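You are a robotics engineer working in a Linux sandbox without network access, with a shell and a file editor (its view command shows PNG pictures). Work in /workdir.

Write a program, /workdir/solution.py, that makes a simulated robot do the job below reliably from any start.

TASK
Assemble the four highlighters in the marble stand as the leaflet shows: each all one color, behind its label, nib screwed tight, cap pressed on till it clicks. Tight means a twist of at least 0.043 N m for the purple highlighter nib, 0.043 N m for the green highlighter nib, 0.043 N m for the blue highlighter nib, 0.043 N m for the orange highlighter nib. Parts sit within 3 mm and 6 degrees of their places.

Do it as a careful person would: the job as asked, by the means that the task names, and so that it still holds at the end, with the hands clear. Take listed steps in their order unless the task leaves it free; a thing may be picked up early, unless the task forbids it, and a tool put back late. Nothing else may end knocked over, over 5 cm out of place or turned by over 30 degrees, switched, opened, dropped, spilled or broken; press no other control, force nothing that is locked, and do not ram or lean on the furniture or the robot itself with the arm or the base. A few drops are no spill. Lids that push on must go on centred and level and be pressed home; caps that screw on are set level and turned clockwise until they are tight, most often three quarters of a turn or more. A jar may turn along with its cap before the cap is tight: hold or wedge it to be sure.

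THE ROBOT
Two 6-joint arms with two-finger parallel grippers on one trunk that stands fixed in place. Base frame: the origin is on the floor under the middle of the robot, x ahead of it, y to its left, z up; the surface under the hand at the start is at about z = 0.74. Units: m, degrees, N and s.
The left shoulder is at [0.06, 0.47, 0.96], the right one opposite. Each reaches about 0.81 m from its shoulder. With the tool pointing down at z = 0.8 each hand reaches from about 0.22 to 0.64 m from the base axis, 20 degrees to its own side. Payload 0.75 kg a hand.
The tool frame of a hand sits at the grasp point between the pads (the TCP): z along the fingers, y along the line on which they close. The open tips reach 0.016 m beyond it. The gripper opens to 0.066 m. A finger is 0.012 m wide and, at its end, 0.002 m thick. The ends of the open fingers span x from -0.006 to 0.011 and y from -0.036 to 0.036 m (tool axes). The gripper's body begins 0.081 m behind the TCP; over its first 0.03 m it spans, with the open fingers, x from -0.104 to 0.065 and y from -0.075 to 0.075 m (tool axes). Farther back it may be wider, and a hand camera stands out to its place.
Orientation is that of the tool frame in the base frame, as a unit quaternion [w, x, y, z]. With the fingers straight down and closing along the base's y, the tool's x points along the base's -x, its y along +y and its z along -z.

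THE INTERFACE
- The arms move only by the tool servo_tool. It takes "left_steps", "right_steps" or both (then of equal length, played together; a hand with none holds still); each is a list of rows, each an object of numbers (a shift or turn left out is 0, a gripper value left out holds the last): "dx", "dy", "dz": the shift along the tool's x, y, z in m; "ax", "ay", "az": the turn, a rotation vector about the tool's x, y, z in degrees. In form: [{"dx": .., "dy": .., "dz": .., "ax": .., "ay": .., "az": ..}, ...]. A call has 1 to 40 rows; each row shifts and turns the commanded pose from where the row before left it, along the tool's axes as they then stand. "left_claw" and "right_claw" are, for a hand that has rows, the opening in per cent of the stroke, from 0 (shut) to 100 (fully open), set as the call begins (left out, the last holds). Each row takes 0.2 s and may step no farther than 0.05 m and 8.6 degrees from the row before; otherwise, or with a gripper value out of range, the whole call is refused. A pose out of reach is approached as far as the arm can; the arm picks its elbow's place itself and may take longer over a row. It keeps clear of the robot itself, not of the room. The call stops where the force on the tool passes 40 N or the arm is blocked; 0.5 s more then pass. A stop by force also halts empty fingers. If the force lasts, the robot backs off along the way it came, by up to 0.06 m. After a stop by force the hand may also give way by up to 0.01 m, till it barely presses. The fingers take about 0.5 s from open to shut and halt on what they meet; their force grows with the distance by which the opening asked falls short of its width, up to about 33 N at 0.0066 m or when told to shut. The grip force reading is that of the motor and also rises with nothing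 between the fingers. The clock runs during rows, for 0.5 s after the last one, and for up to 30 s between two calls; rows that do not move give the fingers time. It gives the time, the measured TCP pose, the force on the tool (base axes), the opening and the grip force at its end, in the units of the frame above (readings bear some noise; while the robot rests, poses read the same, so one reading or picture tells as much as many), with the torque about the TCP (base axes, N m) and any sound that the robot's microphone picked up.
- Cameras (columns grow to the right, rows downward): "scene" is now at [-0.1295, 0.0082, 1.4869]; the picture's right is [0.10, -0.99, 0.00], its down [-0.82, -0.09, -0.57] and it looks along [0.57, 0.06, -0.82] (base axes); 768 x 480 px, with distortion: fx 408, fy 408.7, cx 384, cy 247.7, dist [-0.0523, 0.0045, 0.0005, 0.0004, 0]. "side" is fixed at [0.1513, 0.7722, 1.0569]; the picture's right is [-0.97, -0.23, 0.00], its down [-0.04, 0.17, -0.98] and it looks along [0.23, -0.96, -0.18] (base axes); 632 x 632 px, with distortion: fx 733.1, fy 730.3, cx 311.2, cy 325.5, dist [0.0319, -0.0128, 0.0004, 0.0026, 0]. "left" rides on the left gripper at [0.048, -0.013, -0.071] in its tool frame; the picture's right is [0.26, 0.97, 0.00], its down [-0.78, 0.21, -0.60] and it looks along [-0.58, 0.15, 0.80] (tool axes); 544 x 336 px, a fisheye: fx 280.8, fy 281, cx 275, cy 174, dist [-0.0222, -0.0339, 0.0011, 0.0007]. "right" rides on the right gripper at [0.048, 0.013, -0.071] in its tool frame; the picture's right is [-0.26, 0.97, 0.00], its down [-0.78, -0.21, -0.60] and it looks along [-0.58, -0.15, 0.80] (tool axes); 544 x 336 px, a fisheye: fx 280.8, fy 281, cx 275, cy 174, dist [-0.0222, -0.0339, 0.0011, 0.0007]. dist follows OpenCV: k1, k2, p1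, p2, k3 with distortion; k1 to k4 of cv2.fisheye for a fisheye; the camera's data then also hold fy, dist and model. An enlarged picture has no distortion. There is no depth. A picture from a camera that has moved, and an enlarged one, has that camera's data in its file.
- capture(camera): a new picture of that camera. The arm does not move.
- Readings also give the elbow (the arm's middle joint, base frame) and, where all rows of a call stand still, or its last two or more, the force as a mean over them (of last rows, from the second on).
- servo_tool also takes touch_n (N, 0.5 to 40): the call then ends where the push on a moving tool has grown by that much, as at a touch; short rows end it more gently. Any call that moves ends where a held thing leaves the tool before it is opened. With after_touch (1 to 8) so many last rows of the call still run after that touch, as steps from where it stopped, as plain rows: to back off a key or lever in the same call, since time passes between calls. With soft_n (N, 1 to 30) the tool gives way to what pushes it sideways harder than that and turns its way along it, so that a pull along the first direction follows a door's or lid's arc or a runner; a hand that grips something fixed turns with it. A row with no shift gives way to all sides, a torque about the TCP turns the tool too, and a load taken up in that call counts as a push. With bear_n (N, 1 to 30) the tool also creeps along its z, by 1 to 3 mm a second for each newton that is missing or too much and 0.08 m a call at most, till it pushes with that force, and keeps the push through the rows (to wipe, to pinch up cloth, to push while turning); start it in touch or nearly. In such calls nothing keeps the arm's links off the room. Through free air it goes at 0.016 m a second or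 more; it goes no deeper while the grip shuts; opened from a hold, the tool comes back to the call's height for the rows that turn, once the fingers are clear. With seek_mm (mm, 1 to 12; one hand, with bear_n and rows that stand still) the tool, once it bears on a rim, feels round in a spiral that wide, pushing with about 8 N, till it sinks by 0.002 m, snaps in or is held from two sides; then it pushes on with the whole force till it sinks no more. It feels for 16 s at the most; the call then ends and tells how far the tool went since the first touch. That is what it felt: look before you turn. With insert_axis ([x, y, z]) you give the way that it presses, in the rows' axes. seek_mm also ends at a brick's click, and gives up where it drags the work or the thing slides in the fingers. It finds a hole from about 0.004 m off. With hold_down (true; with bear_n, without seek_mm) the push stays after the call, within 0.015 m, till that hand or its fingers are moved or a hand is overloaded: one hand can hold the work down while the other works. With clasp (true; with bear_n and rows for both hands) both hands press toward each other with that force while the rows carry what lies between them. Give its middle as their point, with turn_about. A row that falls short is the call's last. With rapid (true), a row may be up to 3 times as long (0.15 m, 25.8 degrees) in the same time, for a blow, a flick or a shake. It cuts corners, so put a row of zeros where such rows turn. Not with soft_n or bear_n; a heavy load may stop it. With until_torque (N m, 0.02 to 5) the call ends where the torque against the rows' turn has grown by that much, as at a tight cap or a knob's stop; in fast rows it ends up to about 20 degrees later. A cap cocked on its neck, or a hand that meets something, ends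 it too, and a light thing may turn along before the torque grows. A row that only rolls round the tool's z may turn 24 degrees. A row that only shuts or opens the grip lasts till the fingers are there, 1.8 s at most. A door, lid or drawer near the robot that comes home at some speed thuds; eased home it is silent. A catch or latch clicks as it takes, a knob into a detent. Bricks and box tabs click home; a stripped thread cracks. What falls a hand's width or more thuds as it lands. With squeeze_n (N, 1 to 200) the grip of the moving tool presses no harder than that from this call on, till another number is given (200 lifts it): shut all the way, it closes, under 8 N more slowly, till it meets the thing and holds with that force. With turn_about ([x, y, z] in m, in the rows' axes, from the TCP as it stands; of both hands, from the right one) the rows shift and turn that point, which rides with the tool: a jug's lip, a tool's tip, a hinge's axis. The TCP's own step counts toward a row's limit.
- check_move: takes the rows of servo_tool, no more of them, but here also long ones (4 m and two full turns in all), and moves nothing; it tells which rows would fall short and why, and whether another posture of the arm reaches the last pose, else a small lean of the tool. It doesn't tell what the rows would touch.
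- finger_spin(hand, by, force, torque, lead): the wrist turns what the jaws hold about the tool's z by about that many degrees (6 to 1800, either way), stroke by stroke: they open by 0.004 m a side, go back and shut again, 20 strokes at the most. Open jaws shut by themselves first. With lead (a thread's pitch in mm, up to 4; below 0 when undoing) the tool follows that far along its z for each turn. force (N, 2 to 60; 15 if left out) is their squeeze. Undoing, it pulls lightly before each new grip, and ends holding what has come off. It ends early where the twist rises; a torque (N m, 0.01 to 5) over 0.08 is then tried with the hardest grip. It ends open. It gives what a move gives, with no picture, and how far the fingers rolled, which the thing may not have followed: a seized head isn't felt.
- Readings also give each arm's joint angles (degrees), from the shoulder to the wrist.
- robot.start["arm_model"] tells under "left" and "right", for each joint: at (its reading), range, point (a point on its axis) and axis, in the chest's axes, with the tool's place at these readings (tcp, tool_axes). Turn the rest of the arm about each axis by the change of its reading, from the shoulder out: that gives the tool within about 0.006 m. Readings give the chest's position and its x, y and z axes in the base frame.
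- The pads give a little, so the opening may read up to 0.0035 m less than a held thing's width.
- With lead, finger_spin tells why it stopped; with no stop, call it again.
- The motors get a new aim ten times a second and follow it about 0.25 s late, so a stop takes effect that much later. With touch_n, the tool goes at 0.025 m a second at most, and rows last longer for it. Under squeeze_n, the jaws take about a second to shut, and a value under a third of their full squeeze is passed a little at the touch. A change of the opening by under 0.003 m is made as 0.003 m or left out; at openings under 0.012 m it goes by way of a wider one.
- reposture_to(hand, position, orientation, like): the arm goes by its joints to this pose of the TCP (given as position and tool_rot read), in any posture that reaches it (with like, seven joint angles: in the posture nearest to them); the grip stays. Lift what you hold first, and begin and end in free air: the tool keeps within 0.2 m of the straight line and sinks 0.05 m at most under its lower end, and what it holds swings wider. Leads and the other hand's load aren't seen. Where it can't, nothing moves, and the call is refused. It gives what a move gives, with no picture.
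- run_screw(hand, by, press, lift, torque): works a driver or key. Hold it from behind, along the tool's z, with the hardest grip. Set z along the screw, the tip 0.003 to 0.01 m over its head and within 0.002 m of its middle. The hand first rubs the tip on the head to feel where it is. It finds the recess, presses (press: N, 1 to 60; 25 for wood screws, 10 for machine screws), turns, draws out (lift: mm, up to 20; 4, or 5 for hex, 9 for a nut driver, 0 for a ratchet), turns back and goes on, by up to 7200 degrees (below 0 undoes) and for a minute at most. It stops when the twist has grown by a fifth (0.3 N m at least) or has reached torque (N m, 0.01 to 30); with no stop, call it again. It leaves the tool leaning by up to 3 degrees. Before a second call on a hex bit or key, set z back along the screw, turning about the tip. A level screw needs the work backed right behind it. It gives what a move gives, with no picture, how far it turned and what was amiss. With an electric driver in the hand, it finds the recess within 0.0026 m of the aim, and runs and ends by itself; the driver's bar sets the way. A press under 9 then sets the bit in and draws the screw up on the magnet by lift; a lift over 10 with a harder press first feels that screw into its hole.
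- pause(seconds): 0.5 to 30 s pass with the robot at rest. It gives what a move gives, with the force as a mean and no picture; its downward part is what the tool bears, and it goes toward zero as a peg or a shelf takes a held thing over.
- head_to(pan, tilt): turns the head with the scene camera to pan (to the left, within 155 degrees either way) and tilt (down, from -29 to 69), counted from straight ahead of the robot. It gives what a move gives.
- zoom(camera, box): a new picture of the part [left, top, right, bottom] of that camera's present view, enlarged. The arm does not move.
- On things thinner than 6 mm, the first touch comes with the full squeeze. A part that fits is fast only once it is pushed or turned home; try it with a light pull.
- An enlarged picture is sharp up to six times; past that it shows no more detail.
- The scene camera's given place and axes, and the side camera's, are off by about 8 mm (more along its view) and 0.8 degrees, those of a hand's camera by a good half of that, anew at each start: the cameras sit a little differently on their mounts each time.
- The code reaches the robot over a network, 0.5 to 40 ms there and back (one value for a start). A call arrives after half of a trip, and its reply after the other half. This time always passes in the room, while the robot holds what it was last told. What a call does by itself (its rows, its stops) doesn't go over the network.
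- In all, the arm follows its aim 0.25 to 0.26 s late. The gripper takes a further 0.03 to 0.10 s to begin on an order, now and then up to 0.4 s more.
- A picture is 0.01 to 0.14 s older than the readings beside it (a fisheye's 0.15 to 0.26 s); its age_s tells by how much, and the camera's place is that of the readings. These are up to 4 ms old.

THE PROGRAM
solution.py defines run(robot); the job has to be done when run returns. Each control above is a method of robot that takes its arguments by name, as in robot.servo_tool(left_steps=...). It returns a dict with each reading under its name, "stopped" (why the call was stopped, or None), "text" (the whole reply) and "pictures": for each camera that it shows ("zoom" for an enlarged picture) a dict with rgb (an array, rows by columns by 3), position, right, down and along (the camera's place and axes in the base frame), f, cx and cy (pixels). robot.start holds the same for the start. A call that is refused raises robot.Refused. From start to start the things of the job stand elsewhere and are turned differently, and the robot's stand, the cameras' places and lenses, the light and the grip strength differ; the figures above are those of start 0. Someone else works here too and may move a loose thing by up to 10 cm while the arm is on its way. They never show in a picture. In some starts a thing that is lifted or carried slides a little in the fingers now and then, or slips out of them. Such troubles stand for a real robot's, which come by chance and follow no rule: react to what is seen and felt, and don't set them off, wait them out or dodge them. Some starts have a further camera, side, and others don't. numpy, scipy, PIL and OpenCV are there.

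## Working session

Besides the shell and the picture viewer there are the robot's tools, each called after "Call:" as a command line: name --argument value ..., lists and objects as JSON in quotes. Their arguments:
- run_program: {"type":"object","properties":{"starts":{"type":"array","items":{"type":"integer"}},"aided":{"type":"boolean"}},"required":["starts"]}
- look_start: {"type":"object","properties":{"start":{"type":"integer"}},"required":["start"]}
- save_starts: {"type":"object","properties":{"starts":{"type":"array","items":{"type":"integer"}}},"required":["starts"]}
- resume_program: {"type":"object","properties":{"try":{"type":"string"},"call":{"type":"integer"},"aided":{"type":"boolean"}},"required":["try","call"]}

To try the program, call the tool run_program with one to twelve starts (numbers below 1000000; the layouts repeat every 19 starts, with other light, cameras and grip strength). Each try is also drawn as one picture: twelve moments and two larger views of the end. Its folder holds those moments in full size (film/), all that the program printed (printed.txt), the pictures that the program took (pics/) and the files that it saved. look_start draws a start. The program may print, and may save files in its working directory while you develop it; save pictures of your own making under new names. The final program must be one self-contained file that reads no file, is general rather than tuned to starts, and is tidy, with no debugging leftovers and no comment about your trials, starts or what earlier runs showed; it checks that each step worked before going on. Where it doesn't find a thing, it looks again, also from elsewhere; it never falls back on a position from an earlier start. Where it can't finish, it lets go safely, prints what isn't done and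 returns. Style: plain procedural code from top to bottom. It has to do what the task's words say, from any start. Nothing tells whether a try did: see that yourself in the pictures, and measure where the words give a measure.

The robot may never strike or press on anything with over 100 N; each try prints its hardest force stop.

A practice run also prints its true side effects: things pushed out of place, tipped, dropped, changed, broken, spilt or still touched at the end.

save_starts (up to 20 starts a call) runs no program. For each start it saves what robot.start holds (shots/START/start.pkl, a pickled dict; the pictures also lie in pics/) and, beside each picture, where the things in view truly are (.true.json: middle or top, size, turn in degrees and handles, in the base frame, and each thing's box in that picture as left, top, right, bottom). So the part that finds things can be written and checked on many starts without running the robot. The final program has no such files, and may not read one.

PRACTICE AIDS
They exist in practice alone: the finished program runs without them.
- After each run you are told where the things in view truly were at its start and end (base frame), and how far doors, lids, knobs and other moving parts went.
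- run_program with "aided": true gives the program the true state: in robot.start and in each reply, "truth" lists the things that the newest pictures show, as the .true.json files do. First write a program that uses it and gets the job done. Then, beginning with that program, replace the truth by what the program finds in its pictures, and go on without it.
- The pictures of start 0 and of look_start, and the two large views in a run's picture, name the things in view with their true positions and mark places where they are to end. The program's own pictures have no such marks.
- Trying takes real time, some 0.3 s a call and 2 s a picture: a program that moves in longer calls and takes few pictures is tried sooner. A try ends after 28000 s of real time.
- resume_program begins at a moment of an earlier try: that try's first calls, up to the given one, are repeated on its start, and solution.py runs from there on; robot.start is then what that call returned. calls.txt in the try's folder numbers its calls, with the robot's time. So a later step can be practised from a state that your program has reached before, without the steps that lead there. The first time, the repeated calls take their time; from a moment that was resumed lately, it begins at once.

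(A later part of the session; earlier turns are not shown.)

```bash
cd /workdir; cat src/50_parts.py src/60_plan.py
```

```text
# ---------------------------------------------------------------- shapes, and fitting them to pictures

# Convex pieces from the lower end up: paint (None for the part's colour), half length of the flat
# sides, and the profile as (half width, height), all in mm.
SHAPES = {
    "barrel": [(None, 6.9, [(9.7, 0), (10.8, 0.6), (11, 1.3), (11, 76.7), (10.6, 77.6), (9.7, 78)]), (None, 0, [(6.6, 78), (6.6, 85.5), (6.2, 86)])],
    "cartridge": [("white", 0, [(3.3, 0), (4.5, 1.7), (4.5, 5.8)]), (None, 0, [(4.5, 5.8), (4.5, 68.2)]), ("white", 0, [(4.5, 68.2), (4.5, 72.3), (3.3, 74)])],
    "nib": [("black", 0, [(9.1, 0), (9.1, 18)]), (None, 0, [(9.1, 18), (9.1, 23.8), (4.2, 33)]), (None, 0, [(2.45, 33), (2.45, 37.8), (0.9, 41.5)])],
    "cap": [(None, 0, [(11.35, 0), (11.35, 46.6), (6, 47.8)])],
}
KINDS = tuple(SHAPES)
LENGTH = {kind: pieces[-1][2][-1][1] * MM for kind, pieces in SHAPES.items()}
RADIUS = {kind: max(r for piece in pieces for r, _ in piece[2]) * MM for kind, pieces in SHAPES.items()}
PAINTS = (*HUES, "black", "white")
FINGER = np.array([(16.5, -2.5, 8, 1.8), (0, -9.5, 10, 8.5), (-20, -18, 13, 17), (-35, -24, 17, 21), (-50, -29, 25, 22), (-72, -24, 19, 23)]) * MM


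def piece_points(flat, profile, count=64):
    angles = (np.arange(count) + 0.5) * 2 * np.pi / count
    around = np.c_[np.cos(angles), np.sin(angles)]
    return np.vstack([np.c_[flat * np.sign(around) + (r - flat) * around, np.full(count, z)] for r, z in profile]) * MM


MESHES = {kind: [piece_points(flat, profile) for _, flat, profile in pieces] for kind, pieces in SHAPES.items()}


def box_points(low, high):
    return np.array([[x, y, z] for x in (low[0], high[0]) for y in (low[1], high[1]) for z in (low[2], high[2])])


def part_box(kind, pose, grow=0.0):
    r = RADIUS[kind] + grow
    return apply(pose, box_points([-r, -r, -grow], [r, r, LENGTH[kind] + grow]))


def middle(kind, pose):
    return pose[..., :3, 3] + pose[..., :3, 2] * LENGTH[kind] / 2


def pieces_of(view, part, pose):
    """A part's pieces as (paint, points), the farthest from the camera first."""
    eye = apply(inv(pose), view.pose[:3, 3])[2]
    pieces = [(paint or part.colour, mesh) for (paint, _, _), mesh in zip(SHAPES[part.kind], MESHES[part.kind])]
    return sorted(pieces, key=lambda piece: -max(piece[1][0, 2] - eye, eye - piece[1][-1, 2]))


def fill(image, pixels, value, corner=(0, 0)):
    hull = cv2.convexHull(np.clip(pixels - corner, -8000, 8000).astype(np.float32))
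    cv2.fillConvexPoly(image, np.round(hull * 8).astype(np.int32), value, shift=3)


def finger_mask(view):
    """The pixels where the camera's own fingers may hide something, or the thing that they hold."""
    if "fingers" not in view.maps:
        mask = view.maps["fingers"] = np.zeros(view.rgb.shape[:2], np.uint8)
        for side in (-1, 1) if view.camera in HANDS else ():
            face = view.opening / 2
            rings = [box_points([x0 - MM, side * (face + 0.5 * MM + max(-0.1 * z, 0)), z], [x1 + MM, side * (face + thick + 2 * MM), z + MM])
                     for z, x0, x1, thick in FINGER[:5]]
            for a, b in zip(rings, rings[1:]):
                fill(mask, project(view, apply(view.tool, np.vstack([a, b]))), 1 if side * SIDE[view.camera] > 0 else 2)
    return view.maps["fingers"]


def reversed_pose(kind, pose):
    return pose @ shift(0, 0, LENGTH[kind]) @ turn("y", 180)


def is_upright(pose):
    return pose[2, 2] > 0.7


def level_frame(pose):
    return turn("z", heading(pose[:3, 2]))


def resting_spread(pose):
    """How far, in mm and degrees along and about the axes of its level frame, a resting part may be from a guess."""
    return (4, 4, 0.7, 0.5, 0.5, 12) if is_upright(pose) else (4, 4, 0.7, 0.1, 1, 10)


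def others_than(*parts):
    return [part for part in S.parts.values() if part.pose is not None and part not in parts]


def in_sight(view, points):
    """Whether neither the stand nor another fixed thing hides these points."""
    rays = points[:, None] + unit(view.pose[:3, 3] - points)[:, None] * np.linspace(0, 0.08, 21)[:, None]
    return distance_in(S.fixtures, rays).min(1) > 0


def outline(view, part, pose, others):
    """Points on the part's visible edges in a picture: for each paint, the points and the outward normals."""
    drawing = np.zeros(view.rgb.shape[:2], np.uint8)
    near = lambda thing: -np.linalg.norm((middle(thing[0].kind, thing[1]) - view.pose[:3, 3]) * [1, 1, 0.3])
    own = []
    for thing, at in sorted([(other, other.pose) for other in others if not (other.placed and other.kind == "cartridge")] + [(part, pose)], key=near):
        if apply(inv(view.pose), middle(thing.kind, at))[2] > 0.03:
            for paint, mesh in pieces_of(view, thing, at):
                pixels = project(view, apply(at, mesh))
                mark = PAINTS.index(paint) + (11 if thing is part else 1)
                fill(drawing, pixels, mark)
                if thing is part:
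                    own.append((paint, mark, mesh, pixels))
    edges = []
    for paint, mark, mesh, pixels in own:
        loop = cv2.convexHull(pixels.astype(np.float32), returnPoints=False)[:, 0]
        loop = np.r_[loop, loop[0]]
        run = np.r_[0, np.cumsum(np.linalg.norm(np.diff(pixels[loop], axis=0), axis=1))]
        at = np.linspace(0, run[-1], int(np.clip(run[-1] / 6, 24, 140)), endpoint=False)
        points = np.stack([np.interp(at, run, mesh[loop, i]) for i in range(3)], 1)
        normals = unit(np.diff(pixels[loop], axis=0)[np.searchsorted(run, at, "right") - 1])[:, ::-1] * [1, -1]
        spots = project(view, apply(pose, points))
        inside, outside = (np.clip(np.round(spots + step * normals).astype(int), 0, np.array(drawing.shape[::-1]) - 1) for step in (-2, 3))
        beside = drawing[outside[:, 1], outside[:, 0]] % 10
        seen = in_picture(view, spots) & (drawing[inside[:, 1], inside[:, 0]] == mark) & (beside != mark % 10) & in_sight(view, apply(pose, points))
        if part.kind == "cartridge" and is_upright(pose):
            seen &= apply(pose, points)[:, 2] > TABLE_Z + LOW_THING  # the rack hides the rest
        on_colour = beside == PAINTS.index(part.colour) + 1  # there the colour's end is the clearer edge
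        edges += [(paint, points[seen & ~on_colour], normals[seen & ~on_colour]), (part.colour, points[seen & on_colour], -normals[seen & on_colour])]
    return edges


def fit_part(views, part, pose, frame, spread, others=(), held=False):
    """Moves a pose, as far as `spread` allows along and about the axes of `frame`, till the part's edges fit the pictures.

    Gives the pose and the share of the visible edges that were found where they belong."""
    pivot = shift(middle(part.kind, pose)) @ frame
    spread = np.r_[np.array(spread[:3]) * MM, np.radians(spread[3:])]
    moved = lambda x: pivot @ twist(x[:6] * spread) @ inv(pivot) @ pose
    masks = [(finger_mask(view) > held).astype(np.float32) for view in views]
    scales = [view.f * MM / np.linalg.norm(pivot[:3, 3] - view.pose[:3, 3]) for view in views]
    x, share = np.zeros(7), 0.0  # the seventh is how much wider than it is the colour shows
    for reach in (4, 3, 2, 1.2, 0.6, 0.4):
        sights = []
        for view, mask, scale in zip(views, masks, scales):
            for paint, points, normals in outline(view, part, moved(x), others):
                if len(points):
                    pixels = project(view, apply(moved(x), points))
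                    found, good = find_edges(view, paint, pixels, normals, max(round(reach * scale), 2))
                    clear = sample(mask, pixels) + sample(mask, found + 2 * normals) * good == 0
                    sights.append((view, points[clear], found[clear], normals[clear], good[clear], max(0.12 * scale, 0.4), paint in HUES))
        if sum(sight[4].sum() for sight in sights) < 20:
            return moved(x), 0.0
        misses = lambda x: np.concatenate([((project(view, apply(moved(x), points)) - found) * normals).sum(1)[good] / noise + 2 * x[6] * coloured
                                           for view, points, found, normals, good, noise, coloured in sights])
        for _ in range(4):
            miss = misses(x)
            slopes = np.array([misses(x + step) - miss for step in 1e-4 * np.eye(7)]).T / 1e-4
            weights = 0.05 / (1 + (miss / (3 * reach)) ** 2) / max(reach, 1) ** 2
            x = x - np.linalg.solve(slopes.T * weights @ slopes + np.eye(7), slopes.T @ (weights * miss) + x)
        coloured = np.concatenate([np.full(sight[4].sum(), sight[6]) for sight in sights])
        share = (abs(misses(x)[coloured]) < 3.5).sum() / max(sum(len(sight[4]) for sight in sights if sight[6]), 30)
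    return moved(x), share


def measure(view, part, pose, frame, spread, strays, others, held=False):
    """Fits a part to one picture; if that goes badly, also from the poses to which it may have strayed."""
    best = fit_part([view], part, pose, frame, spread, others, held)
    for stray in strays:
        if best[1] < 0.6:
            fitted, share = fit_part([view], part, stray, frame, spread, others, held)
            best = (fitted, share) if share > best[1] + 0.08 else best
    return best


# ---------------------------------------------------------------- free room, and choosing grips

VOXEL = 3 * MM
ROOM_LOW = np.array([0.12, -0.51, TABLE_Z])
ROOM_SHAPE = np.array([210, 370, 72])
ROOMY = 60 * MM
PAD = np.array([1, 0, 9]) * MM
GRIP_HEIGHT = {"barrel": 62 * MM, "cartridge": 54 * MM, "nib": 15 * MM, "cap": 30 * MM}
TILTS = np.arange(-135, 136, 7.5)
AZIMUTHS = np.arange(0, 360, 7.5)
LYING = turn("y", 90)


def gap_for(kind):
    """The jaws' opening on the way to a part."""
    return 2 * RADIUS[kind] + 13 * MM


def gripper_balls(hand, width):
    """The gripper as balls (x, y, z, radius) in the tool's frame."""
    balls = [(0, y, -86, 17) for y in range(-62, 63, 15)] + [(-2, 0, -115, 30), (0, 0, -150, 38), (0, 0, -190, 38)]
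    balls += [(-80, -8, -108, 24), (-80, 8, -108, 24), (-50, 0, -112, 15), (54, -14 * SIDE[hand], -80, 13), (32, -14 * SIDE[hand], -82, 8)]
    balls = [np.array(ball) * MM for ball in balls]
    for z in np.array([16.5, 9, 0, -10, -21, -33, -46, -58, -70]) * MM:
        x0, x1, thick = (np.interp(-z, -FINGER[:, 0], FINGER[:, i]) for i in (1, 2, 3))
        for x in np.linspace(x0, x1, int((x1 - x0) / 0.016) + 2):
            balls += [(x, side * (width / 2 + y), z, 0) for side in (-1, 1) for y in (0, thick)]
    return np.array(balls)


def carve(room, pose, half, corner=0.0):
    """Enters a box with rounded upright edges, centred on the pose, into the grid of distances."""
    ends = (apply(pose, box_points(-half, half)) - ROOM_LOW) / VOXEL
    low = np.clip(ends.min(0) - ROOMY / VOXEL, 0, ROOM_SHAPE).astype(int)
    high = np.clip(ends.max(0) + ROOMY / VOXEL, 0, ROOM_SHAPE).astype(int)
    window = tuple(slice(a, b) for a, b in zip(low, high))
    beyond = abs(apply(inv(pose), np.moveaxis(np.mgrid[window], 0, -1) * VOXEL + ROOM_LOW)) - half
    across = np.linalg.norm(np.maximum(beyond[..., :2] + corner, 0), axis=-1) - corner
    room[window] = np.minimum(room[window], np.hypot(np.maximum(across, 0), np.maximum(beyond[..., 2], 0)))


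def carve_part(room, part):
    r, length = RADIUS[part.kind], LENGTH[part.kind]
    carve(room, part.pose @ shift(0, 0, length / 2), np.array([r, r, length / 2]), r - SHAPES[part.kind][0][1] * MM)


def free_room(without=()):
    """For each grid point, the distance to the nearest thing."""
    room = S.fixtures.copy()
    for part in others_than(*without):
        carve_part(room, part)
    return room


def distance_in(room, points):
    cells = np.clip(np.round((points - ROOM_LOW) / VOXEL).astype(np.int32), 0, ROOM_SHAPE - 1)
    return room[cells[..., 0], cells[..., 1], cells[..., 2]]


def in_the_open(room, point, eyes):
    """For each place of a camera, whether nothing stands between it and the point."""
    return distance_in(room, point + unit(eyes - point)[..., None, :] * np.linspace(0.02, 0.14, 25)[:, None]).min(-1) > 6 * MM


def clearance(room, hand, tools, width):
    """How far the gripper stays from things; the fingertips may come down to the table."""
    balls = gripper_balls(hand, width)
    points = apply(tools, balls[:, :3])
    over_table = points[..., 2] - TABLE_Z + np.where(balls[:, 2] > -5 * MM, 9 * MM, 0)
    return (np.minimum(distance_in(room, points), over_table) - balls[:, 3]).min(-1)


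def grip(kind, azimuth, tilt):
    """The tool's pose in the frame of the part that it grips."""
    return shift(0, 0, GRIP_HEIGHT[kind]) @ pointing(azimuth, tilt) @ shift(-PAD)


def ease_of(room, hand, tools, width):
    """For each pose of the tool, how easy it is to come down to: about 1 at best, below 0 if it can't be done."""
    spare = np.minimum(slack(hand, tools), slack(hand, raised(tools, 0.07)) + 2)
    ease, fits = np.full(len(tools), -9.0), spare > 0
    tools, spare = tools[fits], spare[fits]
    gaps = np.minimum(*(clearance(room, hand, raised(tools, up), width) for up in (0, 0.02)))
    joints = inverse(hand, tools)
    ease[fits] = (np.tanh(np.minimum(spare / 9, gaps / (9 * MM))) + 0.1 * np.tanh(spare / 25) + 0.1 * np.tanh(gaps / 0.02)
                  - 0.2 * (abs(joints[:, 3]) / 120) ** 2 - 0.1 * (joints[:, 5] / 160) ** 2 - 0.1 * tools[:, 2, 0] ** 4)
    return ease


def merits(room, hand, kind, poses, least_tilt=-180):
    """The ease of the grip for each pose of a part, tilt and azimuth."""
    poses = np.asarray(poses)
    grips = grip(kind, *np.meshgrid(AZIMUTHS, TILTS))
    sensible = np.einsum("pi,tai->pta", poses[:, 2, :3], grips[..., :3, 2]) < -0.25
    sensible &= abs(np.einsum("pi,tai->pta", poses[:, 2, :3], grips[..., :3, 1])) < 0.06
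    sensible &= (TILTS >= least_tilt)[:, None] & (AZIMUTHS % (90 if kind == "barrel" else 7.5 if len(poses) < 9 else 15) == 0)
    p, t, a = np.nonzero(sensible)
    merit = np.full(sensible.shape, -9.0)
    merit[p, t, a] = ease_of(room, hand, poses[p] @ grips[t, a], gap_for(kind))
    return merit


def resting_places(room, kind, away_from):
    """Poses on bare table, far from other things, in which a part can be put down to be gripped anew."""
    spots = S.bare[np.linalg.norm(S.bare[:, None, :2] - np.array(list(SHOULDER.values()))[:, :2], axis=2).min(1) < 0.62]
    space = np.minimum(*(distance_in(room, spots + up * UP) for up in (0.01, 0.04))) - 0.05 * abs(spots[:, 1])
    if away_from:
        space[np.linalg.norm(spots - middle(away_from.kind, away_from.pose), axis=1) < 0.15] = -1
    poses = []
    for _ in range(26):
        best = np.argmax(space)
        if space[best] > 22 * MM:
            spot = shift(spots[best])
            if kind != "cartridge":
                poses += [spot @ turn("z", yaw) for yaw in (range(0, 90, 15) if kind == "barrel" else [0])]
            if kind != "barrel" and distance_in(room, spots[best] + 0.01 * UP) > LENGTH[kind] / 2 + 16 * MM:
                poses += [spot @ shift(0, 0, RADIUS[kind]) @ turn("z", yaw) @ LYING @ shift(0, 0, -LENGTH[kind] / 2) for yaw in range(0, 360, 20)]
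        space[np.linalg.norm(spots - spots[best], axis=1) < 0.035] = -1
    return poses


def plan(part, away_from=None, ignored=()):
    """The next leg of a part's way home, or out of another part's way: the hand, its tilt, the azimuth
    to take the part at, the pose and azimuth to leave it at, and the ease of it all, which must be over 0."""
    room, kind, goal = free_room(without=[part, *ignored]), part.kind, home_of(part)
    near_goal = free_room(without=[part, *ignored, *stack_of(part.colour)])
    take = np.array([merits(room, hand, kind, [part.pose])[0] for hand in HANDS])
    fit = np.array([merits(near_goal, hand, kind, [goal], 14)[0] for hand in HANDS])
    if kind == "nib":
        fit = np.min([np.roll(fit, i, axis=2) + 0.04 * i for i in range(5)], 0)
    take = np.where(take > 0, take * 0.75 ** part.failed, take)
    worth = fit.max(2)
    direct = np.minimum(take.max(2), worth) + 0.1 * (take.max(2) + worth) - 9 * bool(away_from)
    h, t = np.unravel_index(direct.argmax(), direct.shape)
    pose, put = goal, fit[h, t] - 9 * bool(away_from)
    rests = resting_places(room, kind, away_from) if direct.max() < 0.8 else []
    if rests:
        there = np.array([merits(room, hand, kind, rests) for hand in HANDS]).swapaxes(0, 1)
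        toll = np.array([0.25 if is_upright(rest) else 0.3 for rest in rests])[:, None, None] + 0.2 * (kind == "cartridge")
        for _ in range(2):
            onward = np.minimum(there.max(3), worth).max((1, 2))
            via = np.minimum(there.max(3), onward[:, None, None]) - toll
            worth = np.maximum(worth, via.max(0))
        relayed = np.minimum(via, take.max(2) - toll) + 0.1 * (take.max(2) + via)
        if relayed.max() > direct.max():
            r, h, t = np.unravel_index(relayed.argmax(), relayed.shape)
            pose, put = rests[r], there[r, h, t]
    return SimpleNamespace(part=part, hand=HANDS[h], tilt=TILTS[t], take=AZIMUTHS[take[h, t].argmax()], pose=pose,
                           put=AZIMUTHS[put.argmax()], final=pose is goal, ease=min(take[h, t].max(), put.max()))


def next_leg(part):
    """The part's next leg or, where it is hemmed in, the leg that takes a loose neighbour out of the way."""
    leg = plan(part)
    if leg.ease < 0.45:
        loose = [other for other in others_than(part) if not other.placed]
        free = plan(part, ignored=loose)
        tools = np.array([part.pose @ grip(part.kind, free.take, free.tilt), free.pose @ grip(part.kind, free.put, free.tilt)][:1 + free.final])
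        for other in loose if free.ease > leg.ease + 0.2 else ():
            room = np.full(ROOM_SHAPE, ROOMY, np.float32)
            carve_part(room, other)
            if clearance(room, free.hand, tools, gap_for(part.kind)).min() < 6 * MM:
                leg = max(leg, plan(other, away_from=part), key=lambda choice: choice.ease)
    if leg.ease <= 0:
        raise Trouble(f"no grip on {part} has room")
    return leg
```

```bash
cd /workdir; cat src/65_survey.py src/70_act.py
```

```text
# ---------------------------------------------------------------- surveying the table

LOW_THING, TALL_THING = 0.028, 0.14
CELLS = np.moveaxis(np.mgrid[:ROOM_SHAPE[0], :ROOM_SHAPE[1], :1], 0, -1)[:, :, 0] * VOXEL + ROOM_LOW
# Where a part shows its colour: rings (radius, height) along it, and the rings at both ends of the colour.
PROBES = {"barrel": ([(12.5, z) for z in (6, 22, 39, 56, 72)], [(12.5, 0), (12.5, 78), (6.6, 86)]),
          "cartridge": ([(4.5, z) for z in (30, 40, 50, 59)], [(2, 24), (2, 66)]),
          "nib": ([(9.1, 21), (7.5, 27), (4, 33)], [(9.1, 18), (9.1, 24), (1, 41)]),
          "cap": ([(11.4, z) for z in (5, 17, 30, 43)], [(11.4, 0), (11.4, 47)])}


def work_area(y0, y1, height):
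    return box_points([0.23, S.stand[1, 3] + y0, TABLE_Z], [0.65, S.stand[1, 3] + y1, TABLE_Z + height])


def park(hands=HANDS):
    for hand in hands:
        if np.linalg.norm(missing(hand, park_pose(hand), PAD)) > 0.03:
            travel(hand, park_pose(hand), **claw(hand, STROKE))


def survey_views(lean):
    """Two pictures from the head and two from each hand, from above."""
    views = [look("scene", work_area(y0, y1, 0.07), 0) for y0, y1 in ((-0.42, 0.04), (-0.04, 0.42))]
    for hand in HANDS:
        for y in np.array([0.30, 0.14]) * SIDE[hand]:
            poses = shift(0.40 + lean, S.stand[1, 3] + y, 1.03) @ pointing(-80 * SIDE[hand], np.arange(0, 40, 4))
            swing_to({hand: poses[np.argmax(slack(hand, poses) > 8)]})
            views.append(look(hand, work_area(y + 0.04 * SIDE[hand], y - 0.26 * SIDE[hand], 0), 0))
        swing_to({hand: park_pose(hand)})
    return views


def shown(view, image, points):
    """The image's values where the points show, and whether they are in sight there."""
    pixels = project(view, points)
    column, row = np.moveaxis(np.clip(np.round(pixels), 0, np.array(image.shape[::-1]) - 1).astype(int), -1, 0)
    return image[row, column], in_picture(view, pixels) & (finger_mask(view)[row, column] == 0)


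def other_colours(view, colour):
    """For each pixel, whether a part of another colour stands in the way there."""
    if ("not", colour) not in view.maps:
        view.maps["not", colour] = np.max([likeness(view, other) for other in HUES if other != colour], 0) > 0.6
    return view.maps["not", colour]


def colour_share(views, colour, points):
    values, seen = np.array([shown(view, likeness(view, colour), points) for view in views]).swapaxes(0, 1)
    seen *= ~np.array([shown(view, other_colours(view, colour), points)[0] for view in views])
    return (values * seen).sum(0) / np.maximum(seen.sum(0), 2)


def resemblance(views, kind, colour, poses):
    """For each pose, up to 1, how far the pictures show the colour inside the part's outline and not around it."""
    rings, ends = (np.array(table) * MM for table in PROBES[kind])
    foot, axis = poses[:, None, :3, 3], poses[:, None, :3, 2]
    spine, radii = foot + axis * rings[:, 1:], rings[:, :1]
    total, weight = 0.0, 0.5
    for view in views:
        ray = unit(spine.mean(1, keepdims=True) - view.pose[:3, 3])
        across = unit(np.cross(axis, ray))
        along = np.cross(ray, across)
        stretch, end_on = (axis * along).sum(-1), abs((axis * ray).sum(-1))
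        tips = []
        for side in (-1, 1):
            reach = side * stretch * ends[:, 1] + end_on * ends[:, 0]
            radius, height = ends[reach.argmax(1)].T[..., None, None]
            tips.append((foot + axis * height, side * along, end_on[..., None] * radius))
        inner = np.hstack([spine + share * radii * across for share in (-0.5, 0.5)] + [at + way * (r - 3 * MM) for at, way, r in tips] * 2)
        outer = np.hstack([spine + side * (radii + 4 * MM) * across for side in (-1, 1)] + [at + way * (r + 4 * MM) for at, way, r in tips] * 2)
        (inside, seen), (outside, _) = (shown(view, likeness(view, colour), points) for points in (inner, outer))
        score = inside.mean(1) - outside.mean(1)
        if kind == "nib":
            collar = shown(view, np.maximum(likeness(view, "black"), likeness(view, colour)), foot + axis * [[4 * MM], [11 * MM]])[0]
            score *= 0.6 + 0.4 * collar.mean(1)
        seen &= ~shown(view, other_colours(view, colour), inner)[0]
        counts = (seen.mean(1) > 0.8) * (2.0 if view.camera == "scene" else 1.0)
        total, weight = total + counts * score, weight + counts
    return total / weight


def footprint(points, grow):
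    mask = np.zeros(CELLS.shape[:2], np.uint8)
    fill(mask, (points[:, 1::-1] - ROOM_LOW[1::-1]) / VOXEL, 1)
    return distance_transform_edt(mask == 0) * VOXEL <= grow


def stand_box():
    return apply(S.stand, box_points(-STAND_SIZE * [0.5, 0.5, 1], STAND_SIZE * [0.5, 0.5, 0]))


def lies_on_stand(kind, pose):
    return min(pose[2, 3], middle(kind, pose)[2]) > TABLE_Z + STAND_SIZE[2] - 5 * MM


def bare_table(views):
    """The grid cells where some picture shows the colour that the table has on both sides of the stand."""
    ahead, aside = np.moveaxis(abs(CELLS - S.stand[:3, 3] + [0.07, 0, 0])[..., :2], -1, 0)
    around = (ahead < 0.11) & (aside > 0.12) & (aside < 0.27)
    bare = np.zeros_like(around)
    for view in views:
        light = np.log(cv2.GaussianBlur(view.rgb, (0, 0), 1.2) + 6)
        (red, seen), (green, _), (blue, _) = (shown(view, light[..., i], CELLS) for i in range(3))
        tints, seen = np.dstack([red - green, blue - green]), seen & (green > 3.2)
        known = seen & (around if view.camera == "scene" else bare)
        if known.sum() > 300:
            samples = tints[known][::known.sum() // 300]
            table = samples[(np.linalg.norm(samples[:, None] - samples, axis=2) < 0.05).sum(1).argmax()]
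            bare |= binary_opening(seen & (np.linalg.norm(tints - table, axis=2) < 0.45 * np.linalg.norm(table)), np.ones((3, 3)))
    patches, _ = label(bare & ~footprint(stand_box(), 0))
    return np.isin(patches, np.unique(patches[around & (patches > 0)]))


def map_fixtures(bare):
    """Takes whatever hides the table, other than the parts, for an obstacle: low if it is small, else tall."""
    hidden = footprint(CELLS[bare], 0) & ~binary_dilation(bare) & ~footprint(stand_box(), 6 * MM)
    for part in others_than():
        if part_box(part.kind, part.pose)[:, 2].min() < TABLE_Z + 3 * MM:
            hidden &= ~footprint(part_box(part.kind, part.pose), 6 * MM)
    patches, _ = label(binary_dilation(binary_opening(hidden, np.ones((3, 3)))))
    small = np.bincount(patches.ravel())[patches] * VOXEL ** 2 < 0.011
    small &= ~np.isin(patches, patches[~footprint(stand_box(), 0.24)]) | (CELLS[..., 0] < S.stand[0, 3] - 0.12)
    heights = np.where(patches > 0, np.where(small, LOW_THING, TALL_THING), 0)
    behind = CELLS[..., 0] - np.maximum.accumulate(np.where(patches == 0, CELLS[..., 0], 0), axis=0)
    heights = np.where(CELLS[..., 0] > S.stand[0, 3] + 0.03, np.minimum(heights, 2 * behind), heights)  # leaflets lean back
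    base = CELLS[..., 0] < 0.192  # the robot's own base, higher under its shoulders, and the room that it keeps round them
    heights[base] = np.where(abs(CELLS[base][:, 1]) > 0.37, 0.16, 0.10)
    stand = footprint(stand_box(), 0)
    heights[stand] = STAND_SIZE[2]
    for part in others_than():
        if not part.placed and lies_on_stand(part.kind, part.pose):  # round it, the fingertips may come down to the marble
            heights[stand & footprint(middle(part.kind, part.pose)[None], 0.04)] -= 12 * MM
    across = np.dstack([np.minimum(distance_transform_edt(heights <= z) * VOXEL, ROOMY).astype(np.float32) for z in np.arange(ROOM_SHAPE[2]) * VOXEL])
    S.fixtures = across.copy()
    for up in range(1, int(ROOMY / VOXEL)):
        S.fixtures[..., up:] = np.minimum(S.fixtures[..., up:], np.hypot(across[..., :-up], up * VOXEL))
    S.heights = heights
    S.bare = CELLS[::3, ::3][(distance_transform_edt(binary_fill_holes(bare)) * VOXEL > 0.05)[::3, ::3] & bare[::3, ::3]]


def guesses_for(views, kind, colour, spots):
    """Poses, standing and lying, that put the part where the pictures show its colour."""
    centre = np.mean(PROBES[kind][0], axis=0)[1] * MM
    standing = spots + UP * (5 * MM if kind == "cartridge" else 0)
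    lying = spots + UP * RADIUS[kind]
    standing, lying = (points[colour_share(views, colour, points + UP * up) > 0.5] for points, up in ((standing, centre), (lying, 0)))
    yaws = np.arange(0, 180 if kind == "cap" else 360, 6 if kind == "cartridge" else 10)
    return np.concatenate([shift(standing), (shift(lying)[:, None] @ turn("z", yaws) @ LYING @ shift(0, 0, -centre)).reshape(-1, 4, 4)])


def overlaps(kind, poses, other):
    local = apply(inv(other.pose), middle(kind, poses))
    beyond = local[..., 2] - np.clip(local[..., 2], 0, LENGTH[other.kind])
    return np.hypot(np.linalg.norm(local[..., :2], axis=-1), beyond) < RADIUS[other.kind] + RADIUS[kind] / 2


def finds_of(views, part, spots):
    """The likeliest poses of a part, measured in all pictures, each with a mark from 0 to 2."""
    kind, finds = part.kind, []
    poses = guesses_for(views, kind, part.colour, spots)
    for other in others_than(part):
        poses = poses[~overlaps(kind, poses, other)]
    scores = resemblance(views, kind, part.colour, poses) if len(poses) else np.zeros(1)
    while scores.max() > 0.25 and len(finds) < 8 and not any(mark > 1.45 for mark, _ in finds):
        pose = poses[scores.argmax()]
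        twins = [pose]
        if kind == "barrel":
            twins = [pose @ turn("z", yaw) for yaw in (0, 30, 60)] if is_upright(pose) else [pose, reversed_pose(kind, pose)]
        for twin in twins:
            fitted, share = fit_part(views, part, twin, level_frame(twin), resting_spread(twin), others_than(part))
            finds.append((scores.max() + share, fitted))
        alike = (np.linalg.norm(middle(kind, poses) - middle(kind, pose), axis=1) < 0.012) & (poses[:, 2, 2].round() == pose[2, 2].round())
        scores[alike | (scores < max(finds, key=lambda find: find[0])[0] - 0.85)] = 0
    return finds


def find_parts(views, bare):
    covered, stand = distance_transform_edt(~bare) * VOXEL, footprint(stand_box(), 0)
    on_table = CELLS[footprint(CELLS[bare], 0) & (covered < 0.024) & ~stand & (abs(CELLS[..., 1] - S.stand[1, 3]) < 0.44)]
    sockets = np.any([footprint(socket_pose(colour)[None, :3, 3], 0.014) for colour in HUES], 0)
    on_stand = CELLS[stand & ~sockets] + STAND_SIZE[2] * UP
    finds = []
    for part in S.parts.values():
        spots = np.vstack([on_table, on_stand]) if part.attempts else on_table  # one that slipped may have stayed on the stand
        for mark, pose in finds_of(views, part, spots) if part.pose is None else ():
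            racked = part.kind == "cartridge" and is_upright(pose) and covered[footprint(pose[None, :3, 3], 0)].max() > 7 * MM
            finds.append((mark + 0.25 * racked - 0.25 * lies_on_stand(part.kind, pose), part, pose))
            if part.attempts: log("  candidate", part, round(mark, 2), middle(part.kind, pose).round(3), is_upright(pose))
    for mark, part, pose in sorted(finds, key=lambda find: -find[0]):
        least = 1.0 if part.attempts % 2 else 0.7  # a faint find may be something else of that colour
        if mark > least and part.pose is None and not any(overlaps(part.kind, pose, other) for other in others_than()):
            part.pose, part.mark = pose, mark
    for part in others_than():
        if not part.placed:
            part.pose, share = fit_part(views, part, part.pose, level_frame(part.pose), resting_spread(part.pose), others_than(part))
            log("found", part, round(part.mark, 2), round(share, 2), middle(part.kind, part.pose).round(4), is_upright(part.pose))
            part.either_way = part.kind == "cap" and not is_upright(part.pose)


def survey(lean):
    """Finds every loose part, and the free room."""
    park()
    attempt(follow_stand)
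    views = survey_views(lean)
    for part in S.parts.values():
        if not part.placed:
            part.pose = None
    S.fixtures = np.full(ROOM_SHAPE, ROOMY, np.float32)
    carve(S.fixtures, raised(S.stand, -STAND_SIZE[2] / 2), STAND_SIZE / 2)
    bare = bare_table(views)
    find_parts(views, bare)
    map_fixtures(bare)


# ---------------------------------------------------------------- taking, carrying and putting down

def load_balls(hand):
    balls = gripper_balls(hand, opening(hand))
    if S.held[hand]:
        part, seat = S.held[hand]
        axis = apply(seat, [[0, 0, z] for z in np.linspace(0.005, LENGTH[part.kind] - 0.005, 5)])
        balls = np.vstack([balls, np.c_[axis, np.full(5, RADIUS[part.kind])]])
    return balls


def travel(hand, goal, floor=0.112, **options):
    """Goes straight up, over everything on the table, and straight down to the goal."""
    balls = load_balls(hand)
    tops = [part_box(part.kind, part.pose)[:, 2].max() for part in S.parts.values() if part.pose is not None]
    floor = max([top + 0.022 for top in tops] + [TABLE_Z + floor])

    def above_all(pose):
        points = apply(pose, balls[:, :3])
        lift = max(floor - (points[:, 2] - balls[:, 3]).min(), 0)
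        while lift < 0.25 and (distance_in(S.fixtures, points + lift * UP) - balls[:, 3]).min() < 12 * MM:
            lift += 0.01
        return raised(pose, lift)

    start, over_goal = tool(hand), above_all(raised(goal, 0.015))
    across = np.array([above_all(pose) for pose in forward(hand, joint_line(hand, above_all(start), over_goal))])
    down = straight_line(hand, over_goal, goal, 0.022)
    joints = np.vstack([straight_line(hand, start, above_all(start), 0.025), inverse(hand, across), down])
    poses = commands_for(hand, np.clip(joints, JOINT_LOW - 2 + S.offset[hand], JOINT_HIGH + 2 + S.offset[hand]), trust=0)
    send({hand: poses + poses[-1:] * 2}, **options)


def check_part(hand, part):
    """Measures a resting part from close by."""
    view = look(hand, part_box(part.kind, part.pose, 9 * MM))
    spread = (3, 3, 1, 1, 1, 10) if is_upright(part.pose) else (3, 3, 1, 0.1, 1, 10)
    strays = [shift(turn("z", yaw)[:3, 0] * far * MM) @ part.pose for far in (5, 10) for yaw in range(0, 360, 60)]
    pose, share = measure(view, part, part.pose, level_frame(part.pose), spread, strays, others_than(part))
    log("check", part.kind, part.colour, round(share, 2), ((pose - part.pose)[:3, 3] / MM).round(1), angle_between(pose[:3, 2], part.pose[:3, 2]).round(1))
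    if share < 0.5:
        raise Trouble(f"{part} is not where it was")
    part.pose = pose
    return view


def find_open_end(cap):
    """Looks at one end of a lying cap from close by: the bore is darkest under its upper rim, where the domed lid is brightest."""
    room, centre, choices = free_room(without=[cap]), middle("cap", cap.pose), []
    for hand in HANDS:
        for pose in outlooks(hand, centre):
            eye = (pose @ S.seat[hand])[:3, 3] - centre
            end = centre + cap.pose[:3, 2] * np.sign(eye @ cap.pose[:3, 2]) * LENGTH["cap"] / 2
            if in_the_open(room, end, centre + eye):
                choices.append(((abs(eye @ cap.pose[:3, 2]) - LENGTH["cap"] / 2) / (eye @ eye), hand, pose))
    if not choices:
        raise Trouble(f"no camera can see the ends of {cap}")
    _, hand, pose = max(choices, key=lambda choice: choice[0])
    park([OTHER[hand]])
    travel(hand, pose, **claw(hand, STROKE))
    view = check_part(hand, cap)
    if apply(inv(cap.pose), view.pose[:3, 3])[2] > 0:
        cap.pose = reversed_pose("cap", cap.pose)
    end, patch = shift(cap.pose[:3, 3]) @ level_frame(cap.pose), np.mgrid[0:1, -4:5, 2:7].reshape(3, -1).T * MM
    upper, lower = (sample(cv2.GaussianBlur(view.rgb.max(2), (0, 0), 1.5), project(view, apply(end, side * patch))) for side in (1, -1))
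    log("open end?", cap, round(np.percentile(upper, 20) / np.median(lower), 2))
    if np.percentile(upper, 20) > (0.97, 1.12, 0.85)[cap.attempts % 3] * np.median(lower):  # a retry decides a close call anew
        cap.pose = reversed_pose("cap", cap.pose)
    cap.either_way = False


def holds(hand, kind):
    return abs(opening(hand) - 2 * RADIUS[kind] + 1.2 * MM) < 3 * MM


def check_held(hand, also=()):
    """Measures how the held part sits in the fingers, where it may have slid or swung."""
    part, seat = S.held[hand]
    view = look(hand, np.vstack([part_box(part.kind, tool(hand) @ seat, 6 * MM), *also]))
    pose, frame = view.tool @ seat, shift(-view.tool[:3, 3]) @ view.tool
    strays = [raised(pose, -down * MM) for down in (5, 10, 15)] + [view.tool @ shift(x * MM, 0, 0) @ seat for x in (-5, 5)]
    strays += [view.tool @ shift(PAD) @ turn("y", swing) @ shift(-PAD) @ seat for swing in (-12, 12, -25, 25)]
    pose, share = measure(view, part, pose, frame, (2, 0.6, 2, 0.7, 5, 0.7), strays, others_than(part), held=True)
    log("held", part.kind, round(share, 2), (apply(inv(view.tool) @ pose, [0, 0, GRIP_HEIGHT[part.kind]]) / MM).round(1),
        "was", (apply(seat, [0, 0, GRIP_HEIGHT[part.kind]]) / MM).round(1), np.degrees(untwist(inv(view.tool) @ pose @ inv(seat))[3:]).round(1), "width", opening(hand))
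    if share < 0.4 or not holds(hand, part.kind):
        raise Trouble(f"{part} does not sit in the fingers as it should")
    S.held[hand] = part, inv(view.tool) @ pose
    return view


def take(leg):
    hand, part = leg.hand, leg.part
    alike = (abs(TILTS - leg.tilt) < 8)[:, None] & (abs(wrap(AZIMUTHS - leg.take)) < 16)
    part.failed = part.failed + np.array([alike & (hand == which) for which in HANDS])  # a second try favours another grip
    park([OTHER[hand]])
    hold = lambda: part.pose @ grip(part.kind, leg.take, leg.tilt)
    over = part_box(part.kind, part.pose)[:, 2].max() - apply(hold(), PAD)[2] + 0.024
    travel(hand, raised(hold(), over), **claw(hand, gap_for(part.kind)))
    check_part(hand, part)
    miss = sink_to(hand, hold(), PAD, 1.2 * MM)
    log("  take miss", (miss / MM).round(1))
    if np.linalg.norm(miss) > 5 * MM:
        raise Trouble(f"something keeps the fingers from {part}")
    set_jaws(hand, 0, squeeze_n=200)
    if not holds(hand, part.kind):
        raise Trouble(f"the fingers missed {part}")
    seat = shift(missing(hand, hold(), PAD) @ hold()[:3, :3] * [1, 0, 1]) @ inv(hold()) @ part.pose @ turn("z", leg.take)
    S.held[hand], part.origin, part.pose = (part, seat), (part.pose, leg.take, hold()), None
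    glide(hand, raised(tool(hand), 0.035), 0.012)


def holding_at(hand, pose, azimuth):
    """The tool's pose that puts the held part at this pose."""
    return pose @ turn("z", azimuth) @ inv(S.held[hand][1])


def let_go(hand, pose):
    part, _ = S.held[hand]
    set_jaws(hand, gap_for(part.kind))
    S.held[hand], part.pose = None, pose


def rise(hand, part):
    """Lifts the open fingers straight up, off a part."""
    over = part_box(part.kind, part.pose)[:, 2].max() + 0.022 - apply(tool(hand), PAD)[2]
    glide(hand, raised(tool(hand), over), 0.012, still=2)


def put_down(hand, pose, azimuth):
    part, _ = S.held[hand]
    travel(hand, holding_at(hand, raised(pose, 0.022), azimuth))
    check_held(hand)
    log("  put miss", (sink_to(hand, holding_at(hand, raised(pose, -0.7 * MM), azimuth), PAD, 2 * MM, tries=1) / MM).round(1))
    let_go(hand, pose)
    rise(hand, part)
    part.failed = 0
    check_part(hand, part)


def seek(hand):
    """Has the robot feel round for the opening under the held part."""
    call("servo_tool", **{hand + "_steps": [{"dz": 0}] * 3}, bear_n=3, seek_mm=4, insert_axis=(-read_pose(hand)[2, :3]).tolist())
    take_over(hand)


def lower(hand, pose, point, depth):
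    """Goes down in short steps, to a depth below the pose or till something stops the hand; gives how deep it got."""
    sunk, stalls = missing(hand, pose, point)[2], 0
    while sunk < depth and stalls < 2:
        nudge(hand, raised(pose, -sunk - 3 * MM), point)
        before, sunk = sunk, missing(hand, pose, point)[2]
        stalls = stalls + 1 if sunk < before + 0.6 * MM else 0
        log("  feel", (missing(hand, pose, point) / MM).round(1), S.reading[hand + "_contact_force"])
    return sunk


def feel_in(hand, entry, point, depth):
    """Lowers the held part by this depth into its place, feeling round where it stops on the rim; gives how deep it got."""
    log("  aim", (sink_to(hand, raised(entry, 1.5 * MM), point, 0.7 * MM) / MM).round(1))
    if lower(hand, entry, point, depth) < depth:
        seek(hand)
        log("  sought", (missing(hand, entry, point) / MM).round(1))
    return missing(hand, entry, point)[2]


def put_back(hand):
    """Sets a held part down again where it was taken."""
    part, _ = S.held[hand]
    pose, azimuth, gripped_at = part.origin
    set_jaws(hand, 0)
    if opening(hand) > RADIUS[part.kind]:
        travel(hand, raised(gripped_at, 0.04))
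        attempt(check_held, hand)
        goal = holding_at(hand, pose, azimuth)
        goal = goal if slack(hand, goal) > 0 else gripped_at
        if part.kind == "cartridge" and is_upright(pose):
            feel_in(hand, raised(goal, 0.024), S.held[hand][1][:3, 3], 7 * MM)
        sink_to(hand, goal, PAD, 2 * MM, tries=1)


def withdraw(hand):
    """Lets go and lifts the hand clear of everything."""
    S.held[hand] = None
    set_jaws(hand, max(min(opening(hand) + 12 * MM, STROKE), 30 * MM))
    if tool(hand)[2, 3] < TABLE_Z + 0.16:
        glide(hand, raised(tool(hand), TABLE_Z + 0.16 - tool(hand)[2, 3]), 0.015)
```

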